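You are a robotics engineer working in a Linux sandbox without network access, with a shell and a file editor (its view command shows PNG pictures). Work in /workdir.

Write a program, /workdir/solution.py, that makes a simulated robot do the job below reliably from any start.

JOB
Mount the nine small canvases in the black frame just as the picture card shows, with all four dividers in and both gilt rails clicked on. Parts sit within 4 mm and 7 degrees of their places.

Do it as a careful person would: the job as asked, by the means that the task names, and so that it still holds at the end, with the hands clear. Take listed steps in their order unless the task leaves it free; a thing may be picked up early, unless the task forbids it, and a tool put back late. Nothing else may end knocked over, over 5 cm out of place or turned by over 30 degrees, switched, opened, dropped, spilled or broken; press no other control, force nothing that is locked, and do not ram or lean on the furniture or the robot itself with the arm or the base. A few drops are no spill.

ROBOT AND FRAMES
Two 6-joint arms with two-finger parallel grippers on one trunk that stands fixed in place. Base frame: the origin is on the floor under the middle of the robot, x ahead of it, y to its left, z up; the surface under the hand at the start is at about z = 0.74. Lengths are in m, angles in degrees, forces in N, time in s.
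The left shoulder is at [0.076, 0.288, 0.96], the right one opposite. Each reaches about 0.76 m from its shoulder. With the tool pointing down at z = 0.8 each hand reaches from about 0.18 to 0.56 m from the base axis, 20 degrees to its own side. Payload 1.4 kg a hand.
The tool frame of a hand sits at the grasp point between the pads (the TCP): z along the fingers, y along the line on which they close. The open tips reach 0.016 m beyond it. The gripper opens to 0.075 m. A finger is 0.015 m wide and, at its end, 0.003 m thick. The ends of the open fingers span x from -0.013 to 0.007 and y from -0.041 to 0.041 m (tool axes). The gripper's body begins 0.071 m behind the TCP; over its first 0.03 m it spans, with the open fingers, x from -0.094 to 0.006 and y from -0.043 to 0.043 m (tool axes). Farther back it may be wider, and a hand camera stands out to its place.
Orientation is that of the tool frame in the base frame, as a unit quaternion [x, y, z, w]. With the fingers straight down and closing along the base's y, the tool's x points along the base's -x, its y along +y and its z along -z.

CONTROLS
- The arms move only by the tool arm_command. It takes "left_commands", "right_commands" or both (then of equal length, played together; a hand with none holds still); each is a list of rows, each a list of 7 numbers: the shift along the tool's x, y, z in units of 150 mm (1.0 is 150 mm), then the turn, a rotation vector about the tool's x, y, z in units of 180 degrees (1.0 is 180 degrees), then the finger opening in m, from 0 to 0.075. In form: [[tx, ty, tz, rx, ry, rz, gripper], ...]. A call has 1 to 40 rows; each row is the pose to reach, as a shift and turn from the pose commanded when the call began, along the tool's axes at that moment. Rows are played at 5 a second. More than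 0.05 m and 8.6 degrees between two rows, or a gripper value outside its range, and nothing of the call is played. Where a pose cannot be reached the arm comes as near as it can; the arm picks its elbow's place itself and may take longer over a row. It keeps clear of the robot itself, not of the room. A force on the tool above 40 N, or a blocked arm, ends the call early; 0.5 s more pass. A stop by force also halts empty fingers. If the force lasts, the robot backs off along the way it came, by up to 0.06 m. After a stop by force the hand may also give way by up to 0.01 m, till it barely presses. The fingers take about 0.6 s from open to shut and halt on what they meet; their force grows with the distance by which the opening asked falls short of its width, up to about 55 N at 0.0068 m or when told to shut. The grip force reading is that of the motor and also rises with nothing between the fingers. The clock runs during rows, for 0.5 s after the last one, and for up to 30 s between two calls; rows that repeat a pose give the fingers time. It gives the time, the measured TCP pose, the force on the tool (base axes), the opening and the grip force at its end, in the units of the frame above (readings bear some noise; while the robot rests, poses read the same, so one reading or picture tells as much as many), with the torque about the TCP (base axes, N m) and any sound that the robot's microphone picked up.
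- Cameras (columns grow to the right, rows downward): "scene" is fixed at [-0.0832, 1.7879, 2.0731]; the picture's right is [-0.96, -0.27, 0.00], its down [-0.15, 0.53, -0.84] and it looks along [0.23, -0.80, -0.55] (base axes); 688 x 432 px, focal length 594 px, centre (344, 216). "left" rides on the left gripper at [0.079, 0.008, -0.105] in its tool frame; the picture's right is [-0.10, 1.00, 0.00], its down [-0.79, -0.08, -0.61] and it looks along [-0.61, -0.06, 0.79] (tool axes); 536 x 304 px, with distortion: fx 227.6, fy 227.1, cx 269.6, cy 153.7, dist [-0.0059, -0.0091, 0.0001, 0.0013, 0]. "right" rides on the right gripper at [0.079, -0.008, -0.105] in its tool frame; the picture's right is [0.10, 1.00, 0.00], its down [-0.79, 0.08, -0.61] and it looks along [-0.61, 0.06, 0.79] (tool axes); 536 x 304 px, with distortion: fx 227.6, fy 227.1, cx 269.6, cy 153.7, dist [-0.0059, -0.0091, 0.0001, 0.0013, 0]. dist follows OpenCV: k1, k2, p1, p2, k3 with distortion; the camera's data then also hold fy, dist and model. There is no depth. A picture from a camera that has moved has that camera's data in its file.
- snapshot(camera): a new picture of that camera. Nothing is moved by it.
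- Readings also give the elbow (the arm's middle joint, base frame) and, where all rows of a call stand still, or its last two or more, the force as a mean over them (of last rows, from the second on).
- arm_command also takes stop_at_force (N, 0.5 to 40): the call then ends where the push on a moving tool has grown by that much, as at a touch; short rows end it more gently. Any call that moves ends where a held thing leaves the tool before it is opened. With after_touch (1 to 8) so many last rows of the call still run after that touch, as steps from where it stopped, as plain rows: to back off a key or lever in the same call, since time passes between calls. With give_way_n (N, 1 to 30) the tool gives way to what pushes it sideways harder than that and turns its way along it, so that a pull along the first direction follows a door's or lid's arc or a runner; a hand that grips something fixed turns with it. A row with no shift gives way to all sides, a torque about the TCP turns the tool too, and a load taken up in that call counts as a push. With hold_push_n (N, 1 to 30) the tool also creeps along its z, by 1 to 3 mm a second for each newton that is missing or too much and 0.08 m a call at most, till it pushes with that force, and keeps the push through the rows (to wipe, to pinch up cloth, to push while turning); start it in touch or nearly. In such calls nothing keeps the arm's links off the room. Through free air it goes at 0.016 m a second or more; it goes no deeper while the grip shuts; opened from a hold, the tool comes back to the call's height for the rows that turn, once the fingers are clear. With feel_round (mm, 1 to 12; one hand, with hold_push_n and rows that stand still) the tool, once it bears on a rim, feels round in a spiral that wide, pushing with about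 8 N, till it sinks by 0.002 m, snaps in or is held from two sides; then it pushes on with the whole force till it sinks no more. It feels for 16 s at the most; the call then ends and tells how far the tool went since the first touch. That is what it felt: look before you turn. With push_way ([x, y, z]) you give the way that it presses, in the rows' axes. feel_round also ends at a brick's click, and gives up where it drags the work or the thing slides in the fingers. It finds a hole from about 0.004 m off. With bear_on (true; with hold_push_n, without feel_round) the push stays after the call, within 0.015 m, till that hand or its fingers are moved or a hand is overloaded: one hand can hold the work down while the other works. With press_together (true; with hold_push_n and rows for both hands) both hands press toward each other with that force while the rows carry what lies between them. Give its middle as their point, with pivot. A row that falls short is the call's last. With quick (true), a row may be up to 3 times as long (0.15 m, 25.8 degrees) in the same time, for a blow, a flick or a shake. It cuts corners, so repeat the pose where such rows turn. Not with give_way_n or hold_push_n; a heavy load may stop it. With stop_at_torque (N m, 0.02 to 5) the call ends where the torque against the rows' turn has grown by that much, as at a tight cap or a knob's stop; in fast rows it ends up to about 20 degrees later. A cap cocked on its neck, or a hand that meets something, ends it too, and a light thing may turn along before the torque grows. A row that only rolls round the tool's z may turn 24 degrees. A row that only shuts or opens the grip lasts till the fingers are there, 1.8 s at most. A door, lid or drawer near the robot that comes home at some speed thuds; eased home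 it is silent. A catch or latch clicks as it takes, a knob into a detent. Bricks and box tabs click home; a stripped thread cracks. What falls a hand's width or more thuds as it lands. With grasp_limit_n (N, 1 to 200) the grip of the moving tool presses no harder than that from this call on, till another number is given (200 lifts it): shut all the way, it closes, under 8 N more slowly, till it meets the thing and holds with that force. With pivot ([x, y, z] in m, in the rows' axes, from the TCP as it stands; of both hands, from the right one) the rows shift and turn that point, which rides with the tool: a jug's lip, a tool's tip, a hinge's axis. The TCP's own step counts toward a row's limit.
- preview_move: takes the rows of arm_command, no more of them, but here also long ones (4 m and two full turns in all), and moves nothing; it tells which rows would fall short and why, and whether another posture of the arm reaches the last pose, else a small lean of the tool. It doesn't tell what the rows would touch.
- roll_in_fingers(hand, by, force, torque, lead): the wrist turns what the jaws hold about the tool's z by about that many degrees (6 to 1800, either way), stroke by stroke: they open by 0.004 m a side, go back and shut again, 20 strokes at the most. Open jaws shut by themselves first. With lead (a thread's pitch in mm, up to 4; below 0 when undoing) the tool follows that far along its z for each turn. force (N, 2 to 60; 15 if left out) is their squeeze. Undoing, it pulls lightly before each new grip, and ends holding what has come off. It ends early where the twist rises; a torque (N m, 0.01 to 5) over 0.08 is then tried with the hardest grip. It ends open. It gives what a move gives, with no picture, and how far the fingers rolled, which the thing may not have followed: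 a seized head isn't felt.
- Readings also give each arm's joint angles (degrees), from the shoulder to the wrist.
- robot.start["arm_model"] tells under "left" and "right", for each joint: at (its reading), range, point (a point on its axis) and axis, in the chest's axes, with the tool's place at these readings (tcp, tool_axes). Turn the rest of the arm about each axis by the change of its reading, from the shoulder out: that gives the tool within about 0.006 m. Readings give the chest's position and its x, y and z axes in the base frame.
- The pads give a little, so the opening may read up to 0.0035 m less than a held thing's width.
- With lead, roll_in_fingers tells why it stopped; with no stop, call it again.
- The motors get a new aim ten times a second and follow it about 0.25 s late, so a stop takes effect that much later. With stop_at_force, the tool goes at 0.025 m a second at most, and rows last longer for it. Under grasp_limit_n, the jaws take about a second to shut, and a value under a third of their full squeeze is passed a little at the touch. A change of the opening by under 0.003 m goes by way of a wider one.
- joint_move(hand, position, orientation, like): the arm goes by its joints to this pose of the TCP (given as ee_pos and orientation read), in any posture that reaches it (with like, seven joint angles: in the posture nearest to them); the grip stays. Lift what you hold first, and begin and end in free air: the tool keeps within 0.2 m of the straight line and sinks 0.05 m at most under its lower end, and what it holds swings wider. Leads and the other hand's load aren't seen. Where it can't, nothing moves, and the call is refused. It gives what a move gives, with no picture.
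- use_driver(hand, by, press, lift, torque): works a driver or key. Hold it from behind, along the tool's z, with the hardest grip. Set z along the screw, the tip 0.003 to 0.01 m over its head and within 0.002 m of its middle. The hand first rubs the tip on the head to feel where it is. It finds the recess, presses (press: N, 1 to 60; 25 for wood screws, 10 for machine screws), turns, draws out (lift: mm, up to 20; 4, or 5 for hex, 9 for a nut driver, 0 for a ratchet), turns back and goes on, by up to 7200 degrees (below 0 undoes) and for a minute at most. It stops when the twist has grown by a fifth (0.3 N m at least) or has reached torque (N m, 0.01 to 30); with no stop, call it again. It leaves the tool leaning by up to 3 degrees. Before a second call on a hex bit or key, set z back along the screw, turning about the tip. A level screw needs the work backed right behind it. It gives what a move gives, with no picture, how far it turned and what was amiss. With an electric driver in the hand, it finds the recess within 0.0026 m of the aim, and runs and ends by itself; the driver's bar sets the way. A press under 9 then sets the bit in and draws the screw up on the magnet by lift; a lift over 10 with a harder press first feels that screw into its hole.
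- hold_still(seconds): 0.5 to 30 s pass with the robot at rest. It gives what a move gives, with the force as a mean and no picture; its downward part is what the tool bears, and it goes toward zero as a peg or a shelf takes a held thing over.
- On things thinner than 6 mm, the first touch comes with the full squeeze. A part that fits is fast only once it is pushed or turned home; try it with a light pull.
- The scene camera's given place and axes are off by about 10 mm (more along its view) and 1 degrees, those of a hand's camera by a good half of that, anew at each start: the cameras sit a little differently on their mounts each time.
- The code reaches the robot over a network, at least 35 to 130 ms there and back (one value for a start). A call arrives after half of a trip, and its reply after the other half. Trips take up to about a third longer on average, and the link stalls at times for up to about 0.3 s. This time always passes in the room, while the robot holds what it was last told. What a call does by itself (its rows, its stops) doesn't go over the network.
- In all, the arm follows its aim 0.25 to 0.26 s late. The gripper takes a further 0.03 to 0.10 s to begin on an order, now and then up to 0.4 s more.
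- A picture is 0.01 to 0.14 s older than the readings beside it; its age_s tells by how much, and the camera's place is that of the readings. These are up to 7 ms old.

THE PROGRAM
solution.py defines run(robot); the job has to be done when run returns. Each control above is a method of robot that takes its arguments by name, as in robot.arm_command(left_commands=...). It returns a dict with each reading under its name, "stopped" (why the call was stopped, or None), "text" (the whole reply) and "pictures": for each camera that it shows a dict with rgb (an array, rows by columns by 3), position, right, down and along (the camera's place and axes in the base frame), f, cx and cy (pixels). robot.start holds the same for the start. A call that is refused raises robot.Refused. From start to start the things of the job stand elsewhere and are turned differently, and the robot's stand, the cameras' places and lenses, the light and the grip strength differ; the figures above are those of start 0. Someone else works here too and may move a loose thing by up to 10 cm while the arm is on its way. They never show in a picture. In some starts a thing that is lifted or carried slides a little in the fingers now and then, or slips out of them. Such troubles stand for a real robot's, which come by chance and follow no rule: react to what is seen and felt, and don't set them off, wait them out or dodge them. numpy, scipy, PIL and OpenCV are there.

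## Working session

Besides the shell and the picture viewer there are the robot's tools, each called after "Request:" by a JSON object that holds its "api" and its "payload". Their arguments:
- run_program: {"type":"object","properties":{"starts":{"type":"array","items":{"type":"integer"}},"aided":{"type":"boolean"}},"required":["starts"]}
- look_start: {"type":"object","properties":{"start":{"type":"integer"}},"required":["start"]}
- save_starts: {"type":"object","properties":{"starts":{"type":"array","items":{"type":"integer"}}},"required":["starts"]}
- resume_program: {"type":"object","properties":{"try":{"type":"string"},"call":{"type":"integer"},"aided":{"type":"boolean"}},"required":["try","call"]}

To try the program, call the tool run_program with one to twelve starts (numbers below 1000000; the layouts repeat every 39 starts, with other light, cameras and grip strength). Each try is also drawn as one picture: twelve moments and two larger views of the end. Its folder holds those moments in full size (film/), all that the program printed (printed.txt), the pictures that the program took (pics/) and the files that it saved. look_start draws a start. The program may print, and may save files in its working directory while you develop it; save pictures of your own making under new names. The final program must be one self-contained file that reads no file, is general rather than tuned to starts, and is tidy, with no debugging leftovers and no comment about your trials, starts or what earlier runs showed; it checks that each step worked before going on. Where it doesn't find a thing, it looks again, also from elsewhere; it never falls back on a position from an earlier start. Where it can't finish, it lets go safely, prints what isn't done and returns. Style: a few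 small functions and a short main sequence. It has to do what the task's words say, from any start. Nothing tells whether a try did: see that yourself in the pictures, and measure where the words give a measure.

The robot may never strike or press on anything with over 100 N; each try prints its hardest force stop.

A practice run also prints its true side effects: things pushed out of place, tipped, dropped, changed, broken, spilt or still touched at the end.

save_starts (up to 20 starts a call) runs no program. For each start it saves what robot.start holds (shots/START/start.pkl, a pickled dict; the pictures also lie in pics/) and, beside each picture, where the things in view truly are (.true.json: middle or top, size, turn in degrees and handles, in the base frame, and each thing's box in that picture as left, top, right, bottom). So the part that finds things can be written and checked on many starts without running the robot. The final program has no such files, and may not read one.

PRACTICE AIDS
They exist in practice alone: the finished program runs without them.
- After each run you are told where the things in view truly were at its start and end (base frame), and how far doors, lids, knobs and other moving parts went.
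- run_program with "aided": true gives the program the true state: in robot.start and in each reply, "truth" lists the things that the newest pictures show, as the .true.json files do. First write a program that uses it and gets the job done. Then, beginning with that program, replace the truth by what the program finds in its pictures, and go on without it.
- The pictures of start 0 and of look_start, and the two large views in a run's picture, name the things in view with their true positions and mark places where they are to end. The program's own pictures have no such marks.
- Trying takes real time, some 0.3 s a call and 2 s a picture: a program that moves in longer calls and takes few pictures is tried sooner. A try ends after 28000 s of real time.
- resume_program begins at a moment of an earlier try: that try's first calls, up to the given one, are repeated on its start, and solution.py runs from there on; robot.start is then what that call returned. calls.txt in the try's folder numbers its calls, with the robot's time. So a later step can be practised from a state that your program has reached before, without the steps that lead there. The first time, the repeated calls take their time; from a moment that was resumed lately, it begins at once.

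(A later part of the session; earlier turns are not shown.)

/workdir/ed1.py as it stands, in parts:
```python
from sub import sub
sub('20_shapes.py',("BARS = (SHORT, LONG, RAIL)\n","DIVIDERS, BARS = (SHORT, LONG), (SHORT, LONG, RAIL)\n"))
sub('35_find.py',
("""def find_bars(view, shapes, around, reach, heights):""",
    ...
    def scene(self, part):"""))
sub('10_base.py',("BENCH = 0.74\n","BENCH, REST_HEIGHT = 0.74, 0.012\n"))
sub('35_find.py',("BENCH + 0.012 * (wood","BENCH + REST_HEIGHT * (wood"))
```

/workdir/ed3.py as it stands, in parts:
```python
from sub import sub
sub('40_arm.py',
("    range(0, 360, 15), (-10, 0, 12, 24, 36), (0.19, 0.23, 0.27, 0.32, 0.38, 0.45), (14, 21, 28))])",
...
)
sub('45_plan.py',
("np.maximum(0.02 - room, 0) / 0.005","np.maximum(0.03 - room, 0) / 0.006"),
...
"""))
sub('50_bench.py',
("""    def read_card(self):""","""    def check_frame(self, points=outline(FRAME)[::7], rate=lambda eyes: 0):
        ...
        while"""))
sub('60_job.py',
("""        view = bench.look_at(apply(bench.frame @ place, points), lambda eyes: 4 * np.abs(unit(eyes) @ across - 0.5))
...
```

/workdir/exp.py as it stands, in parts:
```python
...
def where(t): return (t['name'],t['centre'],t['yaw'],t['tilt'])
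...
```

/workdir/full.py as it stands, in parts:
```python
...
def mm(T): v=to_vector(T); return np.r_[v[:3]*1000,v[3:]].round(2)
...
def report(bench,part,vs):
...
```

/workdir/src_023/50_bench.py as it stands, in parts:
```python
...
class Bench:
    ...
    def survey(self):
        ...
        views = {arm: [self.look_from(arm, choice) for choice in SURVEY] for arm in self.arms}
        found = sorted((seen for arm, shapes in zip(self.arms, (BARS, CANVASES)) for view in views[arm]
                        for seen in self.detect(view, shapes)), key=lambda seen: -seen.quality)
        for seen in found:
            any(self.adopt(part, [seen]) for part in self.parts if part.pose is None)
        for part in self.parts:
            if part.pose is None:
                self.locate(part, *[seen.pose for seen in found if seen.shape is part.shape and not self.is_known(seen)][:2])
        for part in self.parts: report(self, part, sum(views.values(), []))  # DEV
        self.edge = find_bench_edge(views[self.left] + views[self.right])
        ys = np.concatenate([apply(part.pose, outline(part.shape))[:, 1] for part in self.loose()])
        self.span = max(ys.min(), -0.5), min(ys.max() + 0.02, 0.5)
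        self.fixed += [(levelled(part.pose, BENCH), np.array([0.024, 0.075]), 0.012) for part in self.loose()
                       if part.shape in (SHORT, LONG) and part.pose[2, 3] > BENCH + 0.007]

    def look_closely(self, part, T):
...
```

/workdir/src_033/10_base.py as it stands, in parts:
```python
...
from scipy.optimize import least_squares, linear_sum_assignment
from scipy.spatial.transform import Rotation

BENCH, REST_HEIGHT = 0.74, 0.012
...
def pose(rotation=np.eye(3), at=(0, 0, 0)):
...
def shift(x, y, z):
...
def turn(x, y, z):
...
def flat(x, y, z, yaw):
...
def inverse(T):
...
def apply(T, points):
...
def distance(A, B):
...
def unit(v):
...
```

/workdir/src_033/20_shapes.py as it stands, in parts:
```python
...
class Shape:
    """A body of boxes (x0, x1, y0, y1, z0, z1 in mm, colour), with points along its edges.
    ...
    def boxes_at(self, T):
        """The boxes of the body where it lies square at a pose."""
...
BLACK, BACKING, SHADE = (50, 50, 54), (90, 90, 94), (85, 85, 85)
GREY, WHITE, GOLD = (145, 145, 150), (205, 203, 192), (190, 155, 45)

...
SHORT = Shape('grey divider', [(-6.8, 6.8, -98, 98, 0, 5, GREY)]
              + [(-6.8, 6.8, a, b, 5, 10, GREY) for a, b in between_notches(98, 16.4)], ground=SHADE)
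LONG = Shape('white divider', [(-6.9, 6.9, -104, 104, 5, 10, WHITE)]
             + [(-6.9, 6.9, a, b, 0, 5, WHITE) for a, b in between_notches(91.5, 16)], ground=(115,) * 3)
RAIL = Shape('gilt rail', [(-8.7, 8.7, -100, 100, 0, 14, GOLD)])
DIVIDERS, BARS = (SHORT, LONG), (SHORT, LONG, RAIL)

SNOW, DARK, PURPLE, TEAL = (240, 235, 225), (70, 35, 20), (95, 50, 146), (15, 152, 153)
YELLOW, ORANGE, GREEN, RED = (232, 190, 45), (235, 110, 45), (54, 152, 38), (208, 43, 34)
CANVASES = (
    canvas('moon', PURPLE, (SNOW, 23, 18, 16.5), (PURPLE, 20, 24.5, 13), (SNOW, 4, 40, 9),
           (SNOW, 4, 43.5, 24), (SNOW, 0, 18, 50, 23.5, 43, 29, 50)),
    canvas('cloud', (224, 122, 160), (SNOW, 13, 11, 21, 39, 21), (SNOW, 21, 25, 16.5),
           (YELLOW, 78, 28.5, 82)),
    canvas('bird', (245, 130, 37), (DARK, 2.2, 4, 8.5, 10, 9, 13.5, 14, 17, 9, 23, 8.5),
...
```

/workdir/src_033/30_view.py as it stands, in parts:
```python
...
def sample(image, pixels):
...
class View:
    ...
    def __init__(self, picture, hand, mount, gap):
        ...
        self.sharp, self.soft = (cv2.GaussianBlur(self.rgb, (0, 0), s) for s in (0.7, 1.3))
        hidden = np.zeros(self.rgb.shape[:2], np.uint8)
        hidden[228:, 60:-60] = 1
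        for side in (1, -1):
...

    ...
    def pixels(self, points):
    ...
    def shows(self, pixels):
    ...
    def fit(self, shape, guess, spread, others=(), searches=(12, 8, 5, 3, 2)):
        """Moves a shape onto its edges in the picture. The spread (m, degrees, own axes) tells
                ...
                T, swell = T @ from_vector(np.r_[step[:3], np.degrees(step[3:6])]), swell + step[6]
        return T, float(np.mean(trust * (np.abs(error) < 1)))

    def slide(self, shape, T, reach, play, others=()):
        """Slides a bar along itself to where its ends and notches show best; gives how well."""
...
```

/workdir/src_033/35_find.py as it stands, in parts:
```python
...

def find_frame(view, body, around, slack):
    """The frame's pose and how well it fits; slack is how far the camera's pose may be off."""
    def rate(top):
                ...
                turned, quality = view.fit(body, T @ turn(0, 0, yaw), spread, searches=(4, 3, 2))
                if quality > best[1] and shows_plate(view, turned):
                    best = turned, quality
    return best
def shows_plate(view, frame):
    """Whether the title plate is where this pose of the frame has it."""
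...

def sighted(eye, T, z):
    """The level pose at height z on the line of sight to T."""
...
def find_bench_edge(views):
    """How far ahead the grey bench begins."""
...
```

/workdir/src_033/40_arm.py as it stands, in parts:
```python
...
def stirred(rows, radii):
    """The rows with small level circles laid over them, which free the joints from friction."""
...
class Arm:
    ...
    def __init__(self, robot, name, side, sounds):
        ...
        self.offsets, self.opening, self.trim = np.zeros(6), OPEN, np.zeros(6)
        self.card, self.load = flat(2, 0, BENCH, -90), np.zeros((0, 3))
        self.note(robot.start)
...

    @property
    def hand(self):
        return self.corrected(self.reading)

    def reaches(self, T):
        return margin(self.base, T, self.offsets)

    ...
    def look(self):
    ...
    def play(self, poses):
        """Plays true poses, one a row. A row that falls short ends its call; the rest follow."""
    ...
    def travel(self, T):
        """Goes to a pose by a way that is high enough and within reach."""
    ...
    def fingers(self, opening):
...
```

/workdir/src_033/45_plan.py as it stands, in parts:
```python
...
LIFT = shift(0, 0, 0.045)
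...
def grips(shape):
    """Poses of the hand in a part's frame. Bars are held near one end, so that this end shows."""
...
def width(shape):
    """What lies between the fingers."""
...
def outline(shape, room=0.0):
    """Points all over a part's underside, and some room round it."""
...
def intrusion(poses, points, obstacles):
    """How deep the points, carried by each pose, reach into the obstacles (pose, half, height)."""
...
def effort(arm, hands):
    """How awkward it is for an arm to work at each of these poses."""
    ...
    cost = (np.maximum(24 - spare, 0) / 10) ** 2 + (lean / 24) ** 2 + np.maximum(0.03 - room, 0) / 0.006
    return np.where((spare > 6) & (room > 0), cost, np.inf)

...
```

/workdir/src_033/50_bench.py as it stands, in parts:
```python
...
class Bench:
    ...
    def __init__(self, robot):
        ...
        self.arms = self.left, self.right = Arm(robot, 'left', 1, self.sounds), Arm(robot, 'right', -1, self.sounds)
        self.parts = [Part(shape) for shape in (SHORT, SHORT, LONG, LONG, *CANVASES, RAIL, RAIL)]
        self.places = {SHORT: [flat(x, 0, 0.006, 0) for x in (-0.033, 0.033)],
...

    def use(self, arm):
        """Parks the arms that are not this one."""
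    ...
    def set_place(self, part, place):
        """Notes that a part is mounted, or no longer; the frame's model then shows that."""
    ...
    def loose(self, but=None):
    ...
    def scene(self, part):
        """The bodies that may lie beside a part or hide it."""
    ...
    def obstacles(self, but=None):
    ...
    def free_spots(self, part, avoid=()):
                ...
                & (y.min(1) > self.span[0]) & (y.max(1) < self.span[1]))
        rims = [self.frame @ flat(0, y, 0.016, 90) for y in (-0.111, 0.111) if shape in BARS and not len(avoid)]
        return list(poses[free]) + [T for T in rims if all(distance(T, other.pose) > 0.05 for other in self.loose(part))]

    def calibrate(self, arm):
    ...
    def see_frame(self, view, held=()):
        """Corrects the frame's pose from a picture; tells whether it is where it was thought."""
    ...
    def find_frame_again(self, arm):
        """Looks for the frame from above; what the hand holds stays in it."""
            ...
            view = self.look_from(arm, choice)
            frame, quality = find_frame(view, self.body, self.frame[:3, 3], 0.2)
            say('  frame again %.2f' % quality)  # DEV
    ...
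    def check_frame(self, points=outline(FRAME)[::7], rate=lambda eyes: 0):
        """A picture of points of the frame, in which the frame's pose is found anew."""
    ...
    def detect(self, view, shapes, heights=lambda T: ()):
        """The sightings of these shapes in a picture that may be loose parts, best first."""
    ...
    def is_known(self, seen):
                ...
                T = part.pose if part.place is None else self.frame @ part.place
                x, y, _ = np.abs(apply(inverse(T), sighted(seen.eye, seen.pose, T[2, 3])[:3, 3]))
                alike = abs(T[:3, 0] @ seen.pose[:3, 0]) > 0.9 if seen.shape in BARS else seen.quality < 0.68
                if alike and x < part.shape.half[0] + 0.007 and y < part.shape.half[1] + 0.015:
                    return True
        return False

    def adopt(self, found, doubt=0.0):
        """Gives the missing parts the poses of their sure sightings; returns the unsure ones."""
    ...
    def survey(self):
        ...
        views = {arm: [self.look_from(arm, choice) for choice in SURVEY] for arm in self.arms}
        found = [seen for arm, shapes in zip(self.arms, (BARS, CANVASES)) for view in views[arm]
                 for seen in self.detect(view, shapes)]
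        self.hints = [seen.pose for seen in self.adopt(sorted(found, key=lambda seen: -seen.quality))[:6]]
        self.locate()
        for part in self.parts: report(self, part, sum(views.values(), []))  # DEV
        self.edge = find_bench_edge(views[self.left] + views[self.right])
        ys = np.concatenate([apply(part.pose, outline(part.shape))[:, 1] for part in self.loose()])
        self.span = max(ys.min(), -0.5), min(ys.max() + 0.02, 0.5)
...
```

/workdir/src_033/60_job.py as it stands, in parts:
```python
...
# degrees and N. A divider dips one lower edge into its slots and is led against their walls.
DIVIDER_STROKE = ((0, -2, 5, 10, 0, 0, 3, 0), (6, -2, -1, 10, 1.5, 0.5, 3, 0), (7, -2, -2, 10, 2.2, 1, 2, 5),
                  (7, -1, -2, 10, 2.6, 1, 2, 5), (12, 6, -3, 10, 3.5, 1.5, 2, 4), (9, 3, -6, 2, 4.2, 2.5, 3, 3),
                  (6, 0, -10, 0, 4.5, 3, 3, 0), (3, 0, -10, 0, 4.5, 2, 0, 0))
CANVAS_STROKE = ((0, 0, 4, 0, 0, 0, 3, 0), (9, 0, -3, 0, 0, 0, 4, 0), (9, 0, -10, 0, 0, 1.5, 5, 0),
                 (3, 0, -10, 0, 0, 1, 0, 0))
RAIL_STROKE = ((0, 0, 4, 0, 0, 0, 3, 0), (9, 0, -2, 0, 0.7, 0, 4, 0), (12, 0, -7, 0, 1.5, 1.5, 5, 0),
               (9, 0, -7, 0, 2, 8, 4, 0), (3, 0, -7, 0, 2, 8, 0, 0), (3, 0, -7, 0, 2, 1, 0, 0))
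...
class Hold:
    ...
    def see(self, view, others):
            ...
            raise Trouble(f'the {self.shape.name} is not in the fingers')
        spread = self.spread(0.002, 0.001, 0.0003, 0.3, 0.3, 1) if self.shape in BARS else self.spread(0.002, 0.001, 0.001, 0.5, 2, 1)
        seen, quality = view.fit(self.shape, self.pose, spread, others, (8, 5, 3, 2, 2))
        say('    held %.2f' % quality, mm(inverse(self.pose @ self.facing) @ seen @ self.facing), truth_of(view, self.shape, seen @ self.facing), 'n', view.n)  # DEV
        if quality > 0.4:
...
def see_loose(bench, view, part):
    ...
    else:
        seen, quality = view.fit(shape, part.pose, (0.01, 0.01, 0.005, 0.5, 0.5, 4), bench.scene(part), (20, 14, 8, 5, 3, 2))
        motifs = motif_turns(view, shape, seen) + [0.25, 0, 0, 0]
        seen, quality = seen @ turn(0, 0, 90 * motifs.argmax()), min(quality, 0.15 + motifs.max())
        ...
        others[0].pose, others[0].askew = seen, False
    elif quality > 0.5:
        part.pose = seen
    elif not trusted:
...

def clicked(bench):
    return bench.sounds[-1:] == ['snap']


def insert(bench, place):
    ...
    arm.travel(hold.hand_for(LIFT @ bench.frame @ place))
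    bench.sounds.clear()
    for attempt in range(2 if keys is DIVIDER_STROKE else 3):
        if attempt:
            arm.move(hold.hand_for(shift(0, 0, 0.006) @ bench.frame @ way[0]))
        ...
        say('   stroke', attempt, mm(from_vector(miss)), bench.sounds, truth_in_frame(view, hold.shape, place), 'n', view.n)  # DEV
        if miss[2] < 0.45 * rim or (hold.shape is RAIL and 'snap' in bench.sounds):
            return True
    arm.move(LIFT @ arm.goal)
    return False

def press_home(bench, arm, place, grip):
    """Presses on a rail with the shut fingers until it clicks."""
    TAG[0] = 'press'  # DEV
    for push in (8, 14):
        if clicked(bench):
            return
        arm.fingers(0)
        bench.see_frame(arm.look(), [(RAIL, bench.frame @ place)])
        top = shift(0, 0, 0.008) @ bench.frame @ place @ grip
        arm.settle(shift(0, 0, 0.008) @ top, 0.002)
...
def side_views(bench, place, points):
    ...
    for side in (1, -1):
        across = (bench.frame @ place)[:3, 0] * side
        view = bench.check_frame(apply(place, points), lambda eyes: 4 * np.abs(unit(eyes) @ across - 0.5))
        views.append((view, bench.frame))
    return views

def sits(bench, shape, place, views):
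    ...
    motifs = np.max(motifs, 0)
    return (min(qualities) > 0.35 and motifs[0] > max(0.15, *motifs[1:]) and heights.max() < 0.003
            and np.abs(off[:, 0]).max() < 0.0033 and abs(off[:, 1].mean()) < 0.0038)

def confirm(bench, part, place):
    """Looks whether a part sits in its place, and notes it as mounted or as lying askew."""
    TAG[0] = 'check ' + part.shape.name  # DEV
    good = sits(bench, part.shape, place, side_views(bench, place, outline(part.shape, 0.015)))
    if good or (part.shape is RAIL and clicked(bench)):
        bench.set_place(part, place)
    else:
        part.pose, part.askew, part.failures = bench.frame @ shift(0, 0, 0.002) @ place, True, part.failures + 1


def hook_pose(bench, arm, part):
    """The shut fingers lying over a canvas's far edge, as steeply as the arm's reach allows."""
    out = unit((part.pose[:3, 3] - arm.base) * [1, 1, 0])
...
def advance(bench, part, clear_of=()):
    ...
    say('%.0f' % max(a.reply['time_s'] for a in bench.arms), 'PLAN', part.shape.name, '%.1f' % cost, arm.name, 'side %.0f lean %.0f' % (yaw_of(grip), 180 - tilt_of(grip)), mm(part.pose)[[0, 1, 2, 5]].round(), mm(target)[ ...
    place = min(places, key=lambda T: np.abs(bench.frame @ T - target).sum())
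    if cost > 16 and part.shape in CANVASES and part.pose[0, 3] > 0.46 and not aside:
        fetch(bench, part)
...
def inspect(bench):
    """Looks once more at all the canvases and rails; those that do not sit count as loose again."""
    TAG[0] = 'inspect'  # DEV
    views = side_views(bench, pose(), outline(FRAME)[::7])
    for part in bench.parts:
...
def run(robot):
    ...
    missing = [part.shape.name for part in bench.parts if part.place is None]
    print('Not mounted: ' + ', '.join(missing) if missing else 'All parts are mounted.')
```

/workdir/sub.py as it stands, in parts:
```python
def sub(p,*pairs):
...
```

View /workdir/v/a.png

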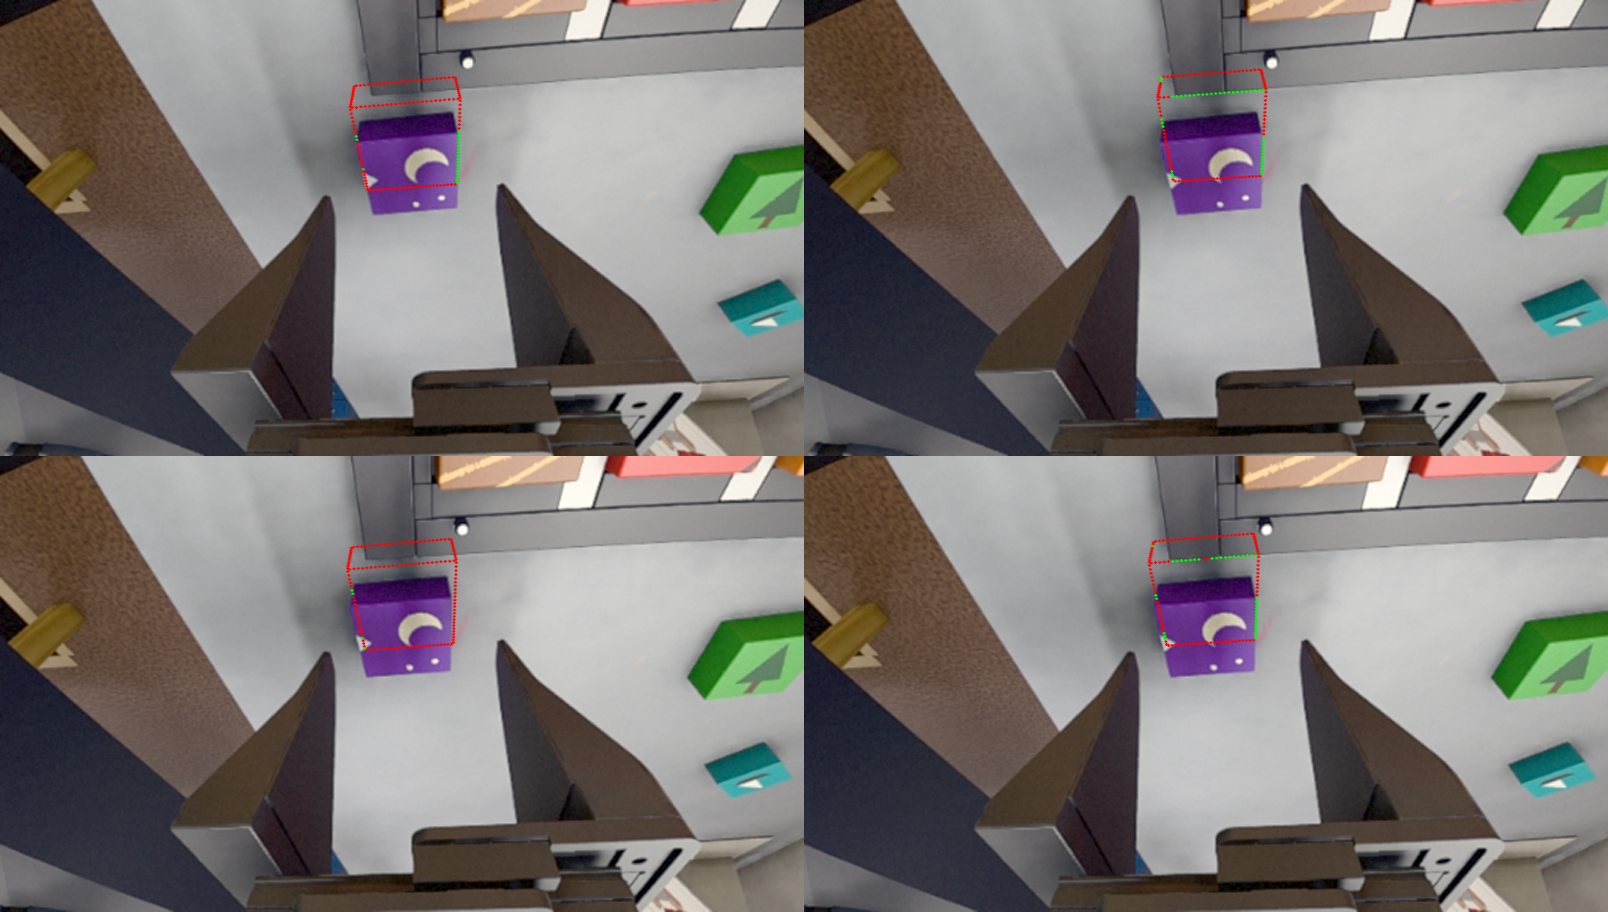

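```bash
cd /workdir && cat sub.py && python3 - <<'E'
from sub import sub
sub('10_base.py',("from scipy.spatial.transform import Rotation","from scipy.spatial import KDTree\nfrom scipy.spatial.transform import Rotation"))
sub('20_shapes.py',("DIVIDERS, BARS = (SHORT, LONG), (SHORT, LONG, RAIL)\n","""DIVIDERS, BARS = (SHORT, LONG), (SHORT, LONG, RAIL)
ON_REST = [(shape, shift(0.044 * k - 0.066, 0, REST_HEIGHT)) for k, shape in enumerate(2 * DIVIDERS)]
FULL_REST = Shape('rest', [(-85, 85, -70, 70, 0, 12, WOOD)]
                  + [box for shape, T in ON_REST for box in shape.boxes_at(T)], 0.004)
"""),("GREY, WHITE, GOLD = (145, 145, 150), (205, 203, 192), (190, 155, 45)","GREY, WHITE, GOLD, WOOD = (145, 145, 150), (205, 203, 192), (190, 155, 45), (105, 75, 50)"))
sub('30_view.py',("        hidden = np.zeros(self.rgb.shape[:2], np.uint8)\n","""        level = cv2.blur(picture['rgb'], (3, 3)).min(2)
        self.burnt = cv2.erode(np.uint8(level > max(215, level.max() - 25.0)), np.ones((5, 5), np.uint8))
        hidden = np.zeros(self.rgb.shape[:2], np.uint8)
"""),
("""how far the guess may be off. Gives the pose and the share of edge points that agree.\"\"\"""","""how far the guess may be off. Gives the pose and the share of edge points that agree;
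        those that sunlight burns out count half.\"\"\""""),
("""        return T, float(np.mean(trust * (np.abs(error) < 1)))
""","""        return T, float(np.mean(np.where(sample(self.burnt, pixels), 0.5, trust * (np.abs(error) < 1))))

    def seek(self, shape, guess, spread, others, starts):
        \"\"\"Fits a shape from a guess and, where that agrees poorly, from starts round it.\"\"\"
        fits = [self.fit(shape, guess, spread, others)]
        if fits[0][1] < 0.7:
            fits += [self.fit(shape, guess @ start, spread, others) for start in starts]
        best = max(fits, key=lambda fit: fit[1])
        return best if best[1] > fits[0][1] + 0.1 else fits[0]
"""))
sub('35_find.py',('''def find_frame(view, body, around, slack):
    """The frame's pose and how well it fits; slack is how far the camera's pose may be off."""''','''def find_frame(view, body, around, slack, last=None):
    """The frame's pose and how well it fits; slack is how far the camera's pose may be off.
    Its title plate tells its quarter turn, or else the pose that it last had."""'''),
("""                if quality > best[1] and shows_plate(view, turned):
""","""                upright = shows_plate(view, turned) if last is None else turned[:3, 0] @ last[:3, 0] > 0.7
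                if quality > best[1] and upright:
"""),
('''def sighted(eye, T, z):''','''def find_rest(views, sightings):
    """The pose of the rest with all four dividers on it, from sightings of some, and its fit."""
    fits = [(None, 0.0)]
    for seen in [seen for seen in sightings if seen.shape in DIVIDERS][:4]:
        T = sighted(seen.eye, seen.pose, BENCH + REST_HEIGHT)
        T = T @ turn(0, 0, 180 * (T[1, 0] > 0))
        for guess in (T @ inverse(place) for _, place in ON_REST):
            points = apply(guess, FULL_REST.points)
            view = max(views, key=lambda view: view.shows(view.pixels(points)).mean()
                       + 0.5 * unit(view.camera[:3, 3] - guess[:3, 3])[2])
            fits.append(view.fit(FULL_REST, guess, (0.005, 0.02, 0.002, 0.5, 0.5, 3), (), (12, 8, 8, 5, 3, 2)))
    return max(fits, key=lambda fit: fit[1])


def sighted(eye, T, z):'''))
sub('40_arm.py',("self.card, self.load = flat(2, 0, BENCH, -90), np.zeros((0, 3))","self.card, self.glare, self.load = flat(2, 0, BENCH, -90), KDTree([(9, 9)]), np.zeros((0, 3))"))
sub('45_plan.py',("""    return np.where((spare > 6)""","""    cost = cost + 2.5 * (arm.glare.query(hands[..., :2, 3])[0] < 0.05)
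    return np.where((spare > 6)"""))
sub('50_bench.py',
("""    def use(self, arm):""","""    @property
    def clicks(self):
        \"\"\"How many rails are clicked on, by what has been heard.\"\"\"
        return self.sounds.count('snap') - self.sounds.count('pop')

    def use(self, arm):"""),
("""        rims = [self.frame @ flat(0, y, 0.016, 90) for y in (-0.111, 0.111) if shape in BARS and not len(avoid)]
        return list(poses[free]) + [T for T in rims if all(distance(T, other.pose) > 0.05 for other in self.loose(part))]
""","""        rims = np.array([self.frame @ flat(x, y, 0.016, 90) for x in (-0.011, 0.011) for y in (-0.112, 0.112)])
        rim_free = intrusion(rims, outline(shape), self.obstacles(part)) < -0.005
        return [*poses[free], *rims[rim_free & (shape in BARS and not len(avoid))]]
"""),
("find_frame(view, self.body, self.frame[:3, 3], 0.2)","find_frame(view, self.body, self.frame[:3, 3], 0.2, self.frame)"),
("""                x, y, _ = np.abs(apply(inverse(T), sighted(seen.eye, seen.pose, T[2, 3])[:3, 3]))
                alike = abs(T[:3, 0] @ seen.pose[:3, 0]) > 0.9 if seen.shape in BARS else seen.quality < 0.68
                if alike and x < part.shape.half[0] + 0.007 and y < part.shape.half[1] + 0.015:
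                    return True
""","""                spots = np.array([seen.pose, sighted(seen.eye, seen.pose, T[2, 3])])[:, :3, 3]
                over = np.abs(apply(inverse(T), spots))[:, :2] < part.shape.half + (0.007, 0.015)
                alike = abs(T[:3, 0] @ seen.pose[:3, 0]) > 0.9 if seen.shape in BARS else seen.quality < 0.68
                if alike and over.all(1).any():
                    return True
"""),
("""        found = [seen for arm, shapes in zip(self.arms, (BARS, CANVASES)) for view in views[arm]
                 for seen in self.detect(view, shapes)]
        self.hints = [seen.pose for seen in self.adopt(sorted(found, key=lambda seen: -seen.quality))[:6]]
        self.locate()
        for part in self.parts: report(self, part, sum(views.values(), []))  # DEV
        self.edge = find_bench_edge(views[self.left] + views[self.right])
""","""        found = sorted((seen for arm, shapes in zip(self.arms, (BARS, CANVASES)) for view in views[arm]
                        for seen in self.detect(view, shapes)), key=lambda seen: -seen.quality)
        rest, quality = find_rest(views[self.left], found)
        say('  rest %.2f' % quality, rest is not None and mm(rest))  # DEV
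        if quality > 0.5:
            for part, (_, place) in zip(self.parts, ON_REST):
                part.pose = rest @ place
                self.add_rest(part)
        self.hints = [seen.pose for seen in self.adopt(found)[:6]]
        self.locate()
        for part in self.parts: report(self, part, sum(views.values(), []))  # DEV
        self.edge = find_bench_edge(views[self.left] + views[self.right])
        self.left.glare = self.right.glare = find_glare(views[self.left] + views[self.right])
"""),
("for shape in (SHORT, SHORT, LONG, LONG, *CANVASES, RAIL, RAIL)]","for shape in (*DIVIDERS, *DIVIDERS, *CANVASES, RAIL, RAIL)]"))
open('src/35_find.py','a').write('''

def find_glare(views):
    """The points of the bench that lie in sunlight, where pictures show little."""
    spots = np.array([(x, y, BENCH) for x in np.arange(0.2, 0.7, 0.02) for y in np.arange(-0.6, 0.6, 0.02)])
    patch = spots[:, None] + 0.012 * np.array([(1, 1, 0), (1, -1, 0), (-1, 1, 0), (-1, -1, 0)])
    lit = np.any([sample(view.burnt * view.clear, view.pixels(patch)).all(1) for view in views], 0)
    say('  glare', lit.sum())  # DEV
    return KDTree([(9, 9), *spots[lit, :2]])
''')
sub('60_job.py',
("""DIVIDER_STROKE = ((0, -2, 5, 10, 0, 0, 3, 0), (6, -2, -1, 10, 1.5, 0.5, 3, 0), (7, -2, -2, 10, 2.2, 1, 2, 5),
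                  (7, -1, -2, 10, 2.6, 1, 2, 5), (12, 6, -3, 10, 3.5, 1.5, 2, 4), (9, 3, -6, 2, 4.2, 2.5, 3, 3),
""","""DIVIDER_STROKE = ((0, -2, 5, 10, 0, 0, 3, 0), (6, -2, -1, 10, 1.2, 0.5, 3, 0), (7, -2, -2, 10, 1.8, 1.5, 2, 3.5),
                  (7, -2, -3, 10, 0.8, 2, 2, 3.5), (12, 5, -5, 10, 1.8, 2, 2, 3.5), (9, 2, -8, 2, 3.5, 2.5, 3, 3),
"""),
("(9, 0, -2, 0, 0.7, 0, 4, 0), (12, 0, -7, 0, 1.5, 1.5, 5, 0),","(9, 0, -2, 0, 0.7, 0, 4, 0), (12, 0, -7, 0, 1.5, 1.5, 5, 2),"),
("""        spread = self.spread(0.002, 0.001, 0.0003, 0.3, 0.3, 1) if self.shape in BARS else self.spread(0.002, 0.001, 0.001, 0.5, 2, 1)
        seen, quality = view.fit(self.shape, self.pose, spread, others, (8, 5, 3, 2, 2))
""","""        if self.shape in BARS:
            spread = self.spread(0.002, 0.001, 0.0003, 0.3, 0.3, 1)
            seen, quality = view.fit(self.shape, self.pose, spread, others, (8, 5, 3, 2, 2))
            say('    ends', [(mm(inverse(seen) @ T)[1], round(q, 2)) for T, q in (view.slide(self.shape, seen, r, 0.0015, others) for r in (0.002, 0.014))])  # DEV
        else:
            slid = [self.facing @ shift(x, 0, 0) @ turn(0, pitch, 0) @ inverse(self.facing)
                    for x in (-0.016, -0.008, 0, 0.008, 0.016) for pitch in (-10, 0, 10)]
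            seen, quality = view.seek(self.shape, self.pose, self.spread(0.002, 0.001, 0.001, 0.5, 2, 1), others, slid)
"""),
("""        seen, quality = view.fit(shape, part.pose, (0.01, 0.01, 0.005, 0.5, 0.5, 4), bench.scene(part), (20, 14, 8, 5, 3, 2))
""","""        starts = [shift(x, y, 0) for x, y in itertools.product(np.linspace(-0.02, 0.02, 5), repeat=2)]
        seen, quality = view.seek(shape, part.pose, (0.01, 0.01, 0.005, 0.5, 0.5, 4), bench.scene(part), starts)
"""),
("    elif quality > 0.5:\n        part.pose = seen","    elif quality > 0.45:\n        part.pose = seen"),
("""def clicked(bench):
    return bench.sounds[-1:] == ['snap']
""",'''def jog(bench, seat):
    """Shoves a divider to and fro between loose fingers, so that a raised end drops in."""
    hold, arm = bench.hold, bench.hold.arm
    arm.goal, arm.trim = arm.hand, np.zeros(6)
    arm.fingers(width(hold.shape) + 0.0016)
    rows = [hold.hand_for(seat @ shift(x, 0, 0.003)) for x in 0.0055 * np.sin(np.linspace(0, 2 * np.pi, 34))]
    arm.play(stirred(rows, [0.002] * len(rows)))
'''),
("""    bench.sounds.clear()
    for attempt in range(2 if keys is DIVIDER_STROKE else 3):
""","""    clicks = bench.clicks
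    for attempt in range(3):
"""),
("""        if miss[2] < 0.45 * rim or (hold.shape is RAIL and 'snap' in bench.sounds):
            return True
""","""        if hold.shape in DIVIDERS and miss[2] > 0.2 * rim:
            jog(bench, bench.frame @ place)
        if hold.shape in DIVIDERS or miss[2] < 0.45 * rim or bench.clicks > clicks:
            return True
        if hold.shape is RAIL:
            hold.in_hand = hold.in_hand @ shift(0, 0, np.clip(rim - miss[2], -0.004, 0.002))
"""),
('''def press_home(bench, arm, place, grip):
    """Presses on a rail with the shut fingers until it clicks."""
    TAG[0] = 'press'  # DEV
    for push in (8, 14):
        if clicked(bench):
            return
        arm.fingers(0)
        bench.see_frame(arm.look(), [(RAIL, bench.frame @ place)])
''','''def press_home(bench, place, clicks):
    """Presses on a rail with the shut fingers until that many rails are clicked on."""
    TAG[0] = 'press'  # DEV
    for push in (8, 14):
        if bench.clicks >= clicks:
            return
        arm, grip = min(itertools.product(bench.arms, grips(RAIL)), key=lambda choice:
                        effort(choice[0], bench.frame @ place @ choice[1]) - (choice[0] in bench.busy))
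        bench.use(arm).opening = 0
        arm.travel(LIFT @ bench.frame @ place @ grip)
        if not bench.see_frame(arm.look(), [(RAIL, bench.frame @ place)]):
            bench.find_frame_again(arm)
            continue
'''),
("""        across = (bench.frame @ place)[:3, 0] * side
        view = bench.check_frame(apply(place, points), lambda eyes: 4 * np.abs(unit(eyes) @ across - 0.5))
""","""        view = bench.check_frame(apply(place, points), lambda eyes: 4 * np.abs(
            unit(eyes) @ (bench.frame @ place)[:3, 0] - 0.5 * side))
"""),
("return (min(qualities) > 0.35 and motifs[0]","return (min(qualities) > 0.35 and max(qualities) > 0.48 and motifs[0]"),
('''def confirm(bench, part, place):''','''def confirm(bench, part, place, clicked=False):'''),
("""    good = sits(bench, part.shape, place, side_views(bench, place, outline(part.shape, 0.015)))
    if good or (part.shape is RAIL and clicked(bench)):
""","""    bench.set_place(part, place)
    try:
        views = side_views(bench, place, outline(part.shape, 0.015))
    finally:
        bench.set_place(part, None)
    if sits(bench, part.shape, place, views) or clicked:
"""),
("""    place = min(places, key=lambda T: np.abs(bench.frame @ T - target).sum())
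""","""    place, clicks = min(places, key=lambda T: np.abs(bench.frame @ T - target).sum()), bench.clicks
"""),
("""            press_home(bench, arm, place, grip)
        confirm(bench, part, place)
""","""            press_home(bench, place, clicks + 1)
        confirm(bench, part, place, bench.clicks > clicks)
"""),
('''    """Looks once more at all the canvases and rails; those that do not sit count as loose again."""
    TAG[0] = 'inspect'  # DEV
''','''    """Presses home a rail that has come off its pins, and looks once more at the canvases and
    rails; those that do not sit count as loose again."""
    for place in bench.places[RAIL]:
        press_home(bench, place, 2)
    TAG[0] = 'inspect'  # DEV
'''),
("""                confirm(bench, part, place)


def prepare""","""                confirm(bench, part, place, part.shape is RAIL and bench.clicks == 2)


def prepare"""),
("""    print('Not mounted: ' + ', '.join(missing) if missing else 'All parts are mounted.')""",
"""    if missing or bench.clicks < 2:
        print(f"Not mounted: {', '.join(missing) or 'none'}. Rails clicked on: {bench.clicks} of 2.")
    else:
        print('All parts are mounted, and both rails are clicked on.')"""))
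E
python3 build.py; cat t32.py
```

```text
def sub(p,*pairs):
    p='/workdir/src/'+p; s=open(p).read()
    for a,b in pairs:
        assert s.count(a)==1,(p,a,s.count(a)); s=s.replace(a,b)
    open(p,'w').write(s)
1809 lines; longest 141 over 100: 143
# offline survey replay
exec(open('dev.py').read())
import sys
say=lambda *a:0
def fake(d,V):
    b=Bench.__new__(Bench); b.parts=[Part(s) for s in (SHORT, SHORT, LONG, LONG, *CANVASES, RAIL, RAIL)]
    card=find_card([mkview(m) for m in V if m['tag']=='card']); b.card=card; b.left=type('A',(),dict(card=card))
    b.frame=flat(5,5,BENCH,0); b.fixed=[(card @ shift(0.056, 0.018, 0), np.array([0.21, 0.098]), 0.265)]
    return b
NM={SHORT:'short divider',LONG:'long divider'}
for d in sorted(sum([glob.glob('runs/'+a) for a in sys.argv[1:]],[])):
    V=views(d); b=fake(d,V); S=[m for m in V if m['tag']=='survey']; t0=time.process_time()
    found=sorted((s for m in S for s in b.detect(mkview(m),BARS if m['arm']=='left' else CANVASES)),key=lambda s:-s.quality)
    ts=[t for m in S for t in m['truth'] or []]
    def err(s,T):
        c=[t for t in ts if t['name']==NM.get(s,s.name)]
        return min([np.linalg.norm(t['centre'][:2]-T[:2,3]) for t in c]+[9])*1000
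    out=[]
    left=b.adopt(found)
    for p in b.parts:
        out.append('%.0f%s'%(err(p.shape,p.pose),'/%.0f'%(p.pose[2,3]*1000) if p.shape in DIVIDERS else '')+'A'*bool(p.askew) if p.pose is not None else 'MISS '+p.shape.name+str([('%.2f/%.0f'%(s.quality,err(s.shape,s.pose))) for s in left if s.shape is p.shape][:4]))
    false=[(s.shape.name[:5],round(float(s.quality),2)) for s in found if err(s.shape,s.pose)>30 and not b.is_known(s)][:5]
    print(d,mm(b.card)[[0,1,5]].round(),'%.0fs'%(time.process_time()-t0),' '.join(out),'FALSE',false)
```

```bash
cd /workdir; ls; wc -l src/*; cat t32.py
```

```text
V.pkl
__pycache__
bars.npy
build.py
data.py
dev.py
ed1.py
ed2.py
ed3.py
edges.py
exp.py
exp_div.py
exp_f.py
exp_f2.py
exp_ins.py
exp_s.py
exp_s.txt
final.py
full.py
full_033.py
geo.py
kin.py
lab.py
lg.sh
lib_dev.py
moved.py
o1.txt
o2.txt
pics
pv.py
runs
shots
solution.py
src
src_022
src_023
src_026
src_033
start0
sub.py
t1.py
t10.py
t11.py
t12.py
t13.py
t14.py
t15.py
t16.py
t17.py
t18.py
t19.py
t2.py
t20.py
t21.py
t22.py
t23.py
t24.py
t25.py
t26.py
t27.py
t28.py
t29.py
t3.py
t30.py
t31.py
t32.py
t33.py
t34.py
t35.py
t36.py
t37.py
t38.py
t39.py
t4.py
t40.py
t5.py
t6.py
t7.py
t8.py
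t9.py
tex.pkl
true.pkl
trunkfit.pkl
trunkxy.pkl
v
  151 src/10_base.py
  114 src/20_shapes.py
  173 src/30_view.py
  270 src/35_find.py
  254 src/40_arm.py
   88 src/45_plan.py
  280 src/50_bench.py
  523 src/60_job.py
 1853 total
# offline survey replay
exec(open('dev.py').read())
import sys
say=lambda *a:0
def fake(d,V):
    b=Bench.__new__(Bench); b.parts=[Part(s) for s in (SHORT, SHORT, LONG, LONG, *CANVASES, RAIL, RAIL)]
    card=find_card([mkview(m) for m in V if m['tag']=='card']); b.card=card; b.left=type('A',(),dict(card=card))
    b.frame=flat(5,5,BENCH,0); b.fixed=[(card @ shift(0.056, 0.018, 0), np.array([0.21, 0.098]), 0.265)]
    return b
NM={SHORT:'short divider',LONG:'long divider'}
for d in sorted(sum([glob.glob('runs/'+a) for a in sys.argv[1:]],[])):
    V=views(d); b=fake(d,V); S=[m for m in V if m['tag']=='survey']; t0=time.process_time()
    found=sorted((s for m in S for s in b.detect(mkview(m),BARS if m['arm']=='left' else CANVASES)),key=lambda s:-s.quality)
    ts=[t for m in S for t in m['truth'] or []]
    def err(s,T):
        c=[t for t in ts if t['name']==NM.get(s,s.name)]
        return min([np.linalg.norm(t['centre'][:2]-T[:2,3]) for t in c]+[9])*1000
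    out=[]
    left=b.adopt(found)
    for p in b.parts:
        out.append('%.0f%s'%(err(p.shape,p.pose),'/%.0f'%(p.pose[2,3]*1000) if p.shape in DIVIDERS else '')+'A'*bool(p.askew) if p.pose is not None else 'MISS '+p.shape.name+str([('%.2f/%.0f'%(s.quality,err(s.shape,s.pose))) for s in left if s.shape is p.shape][:4]))
    false=[(s.shape.name[:5],round(float(s.quality),2)) for s in found if err(s.shape,s.pose)>30 and not b.is_known(s)][:5]
    print(d,mm(b.card)[[0,1,5]].round(),'%.0fs'%(time.process_time()-t0),' '.join(out),'FALSE',false)
```

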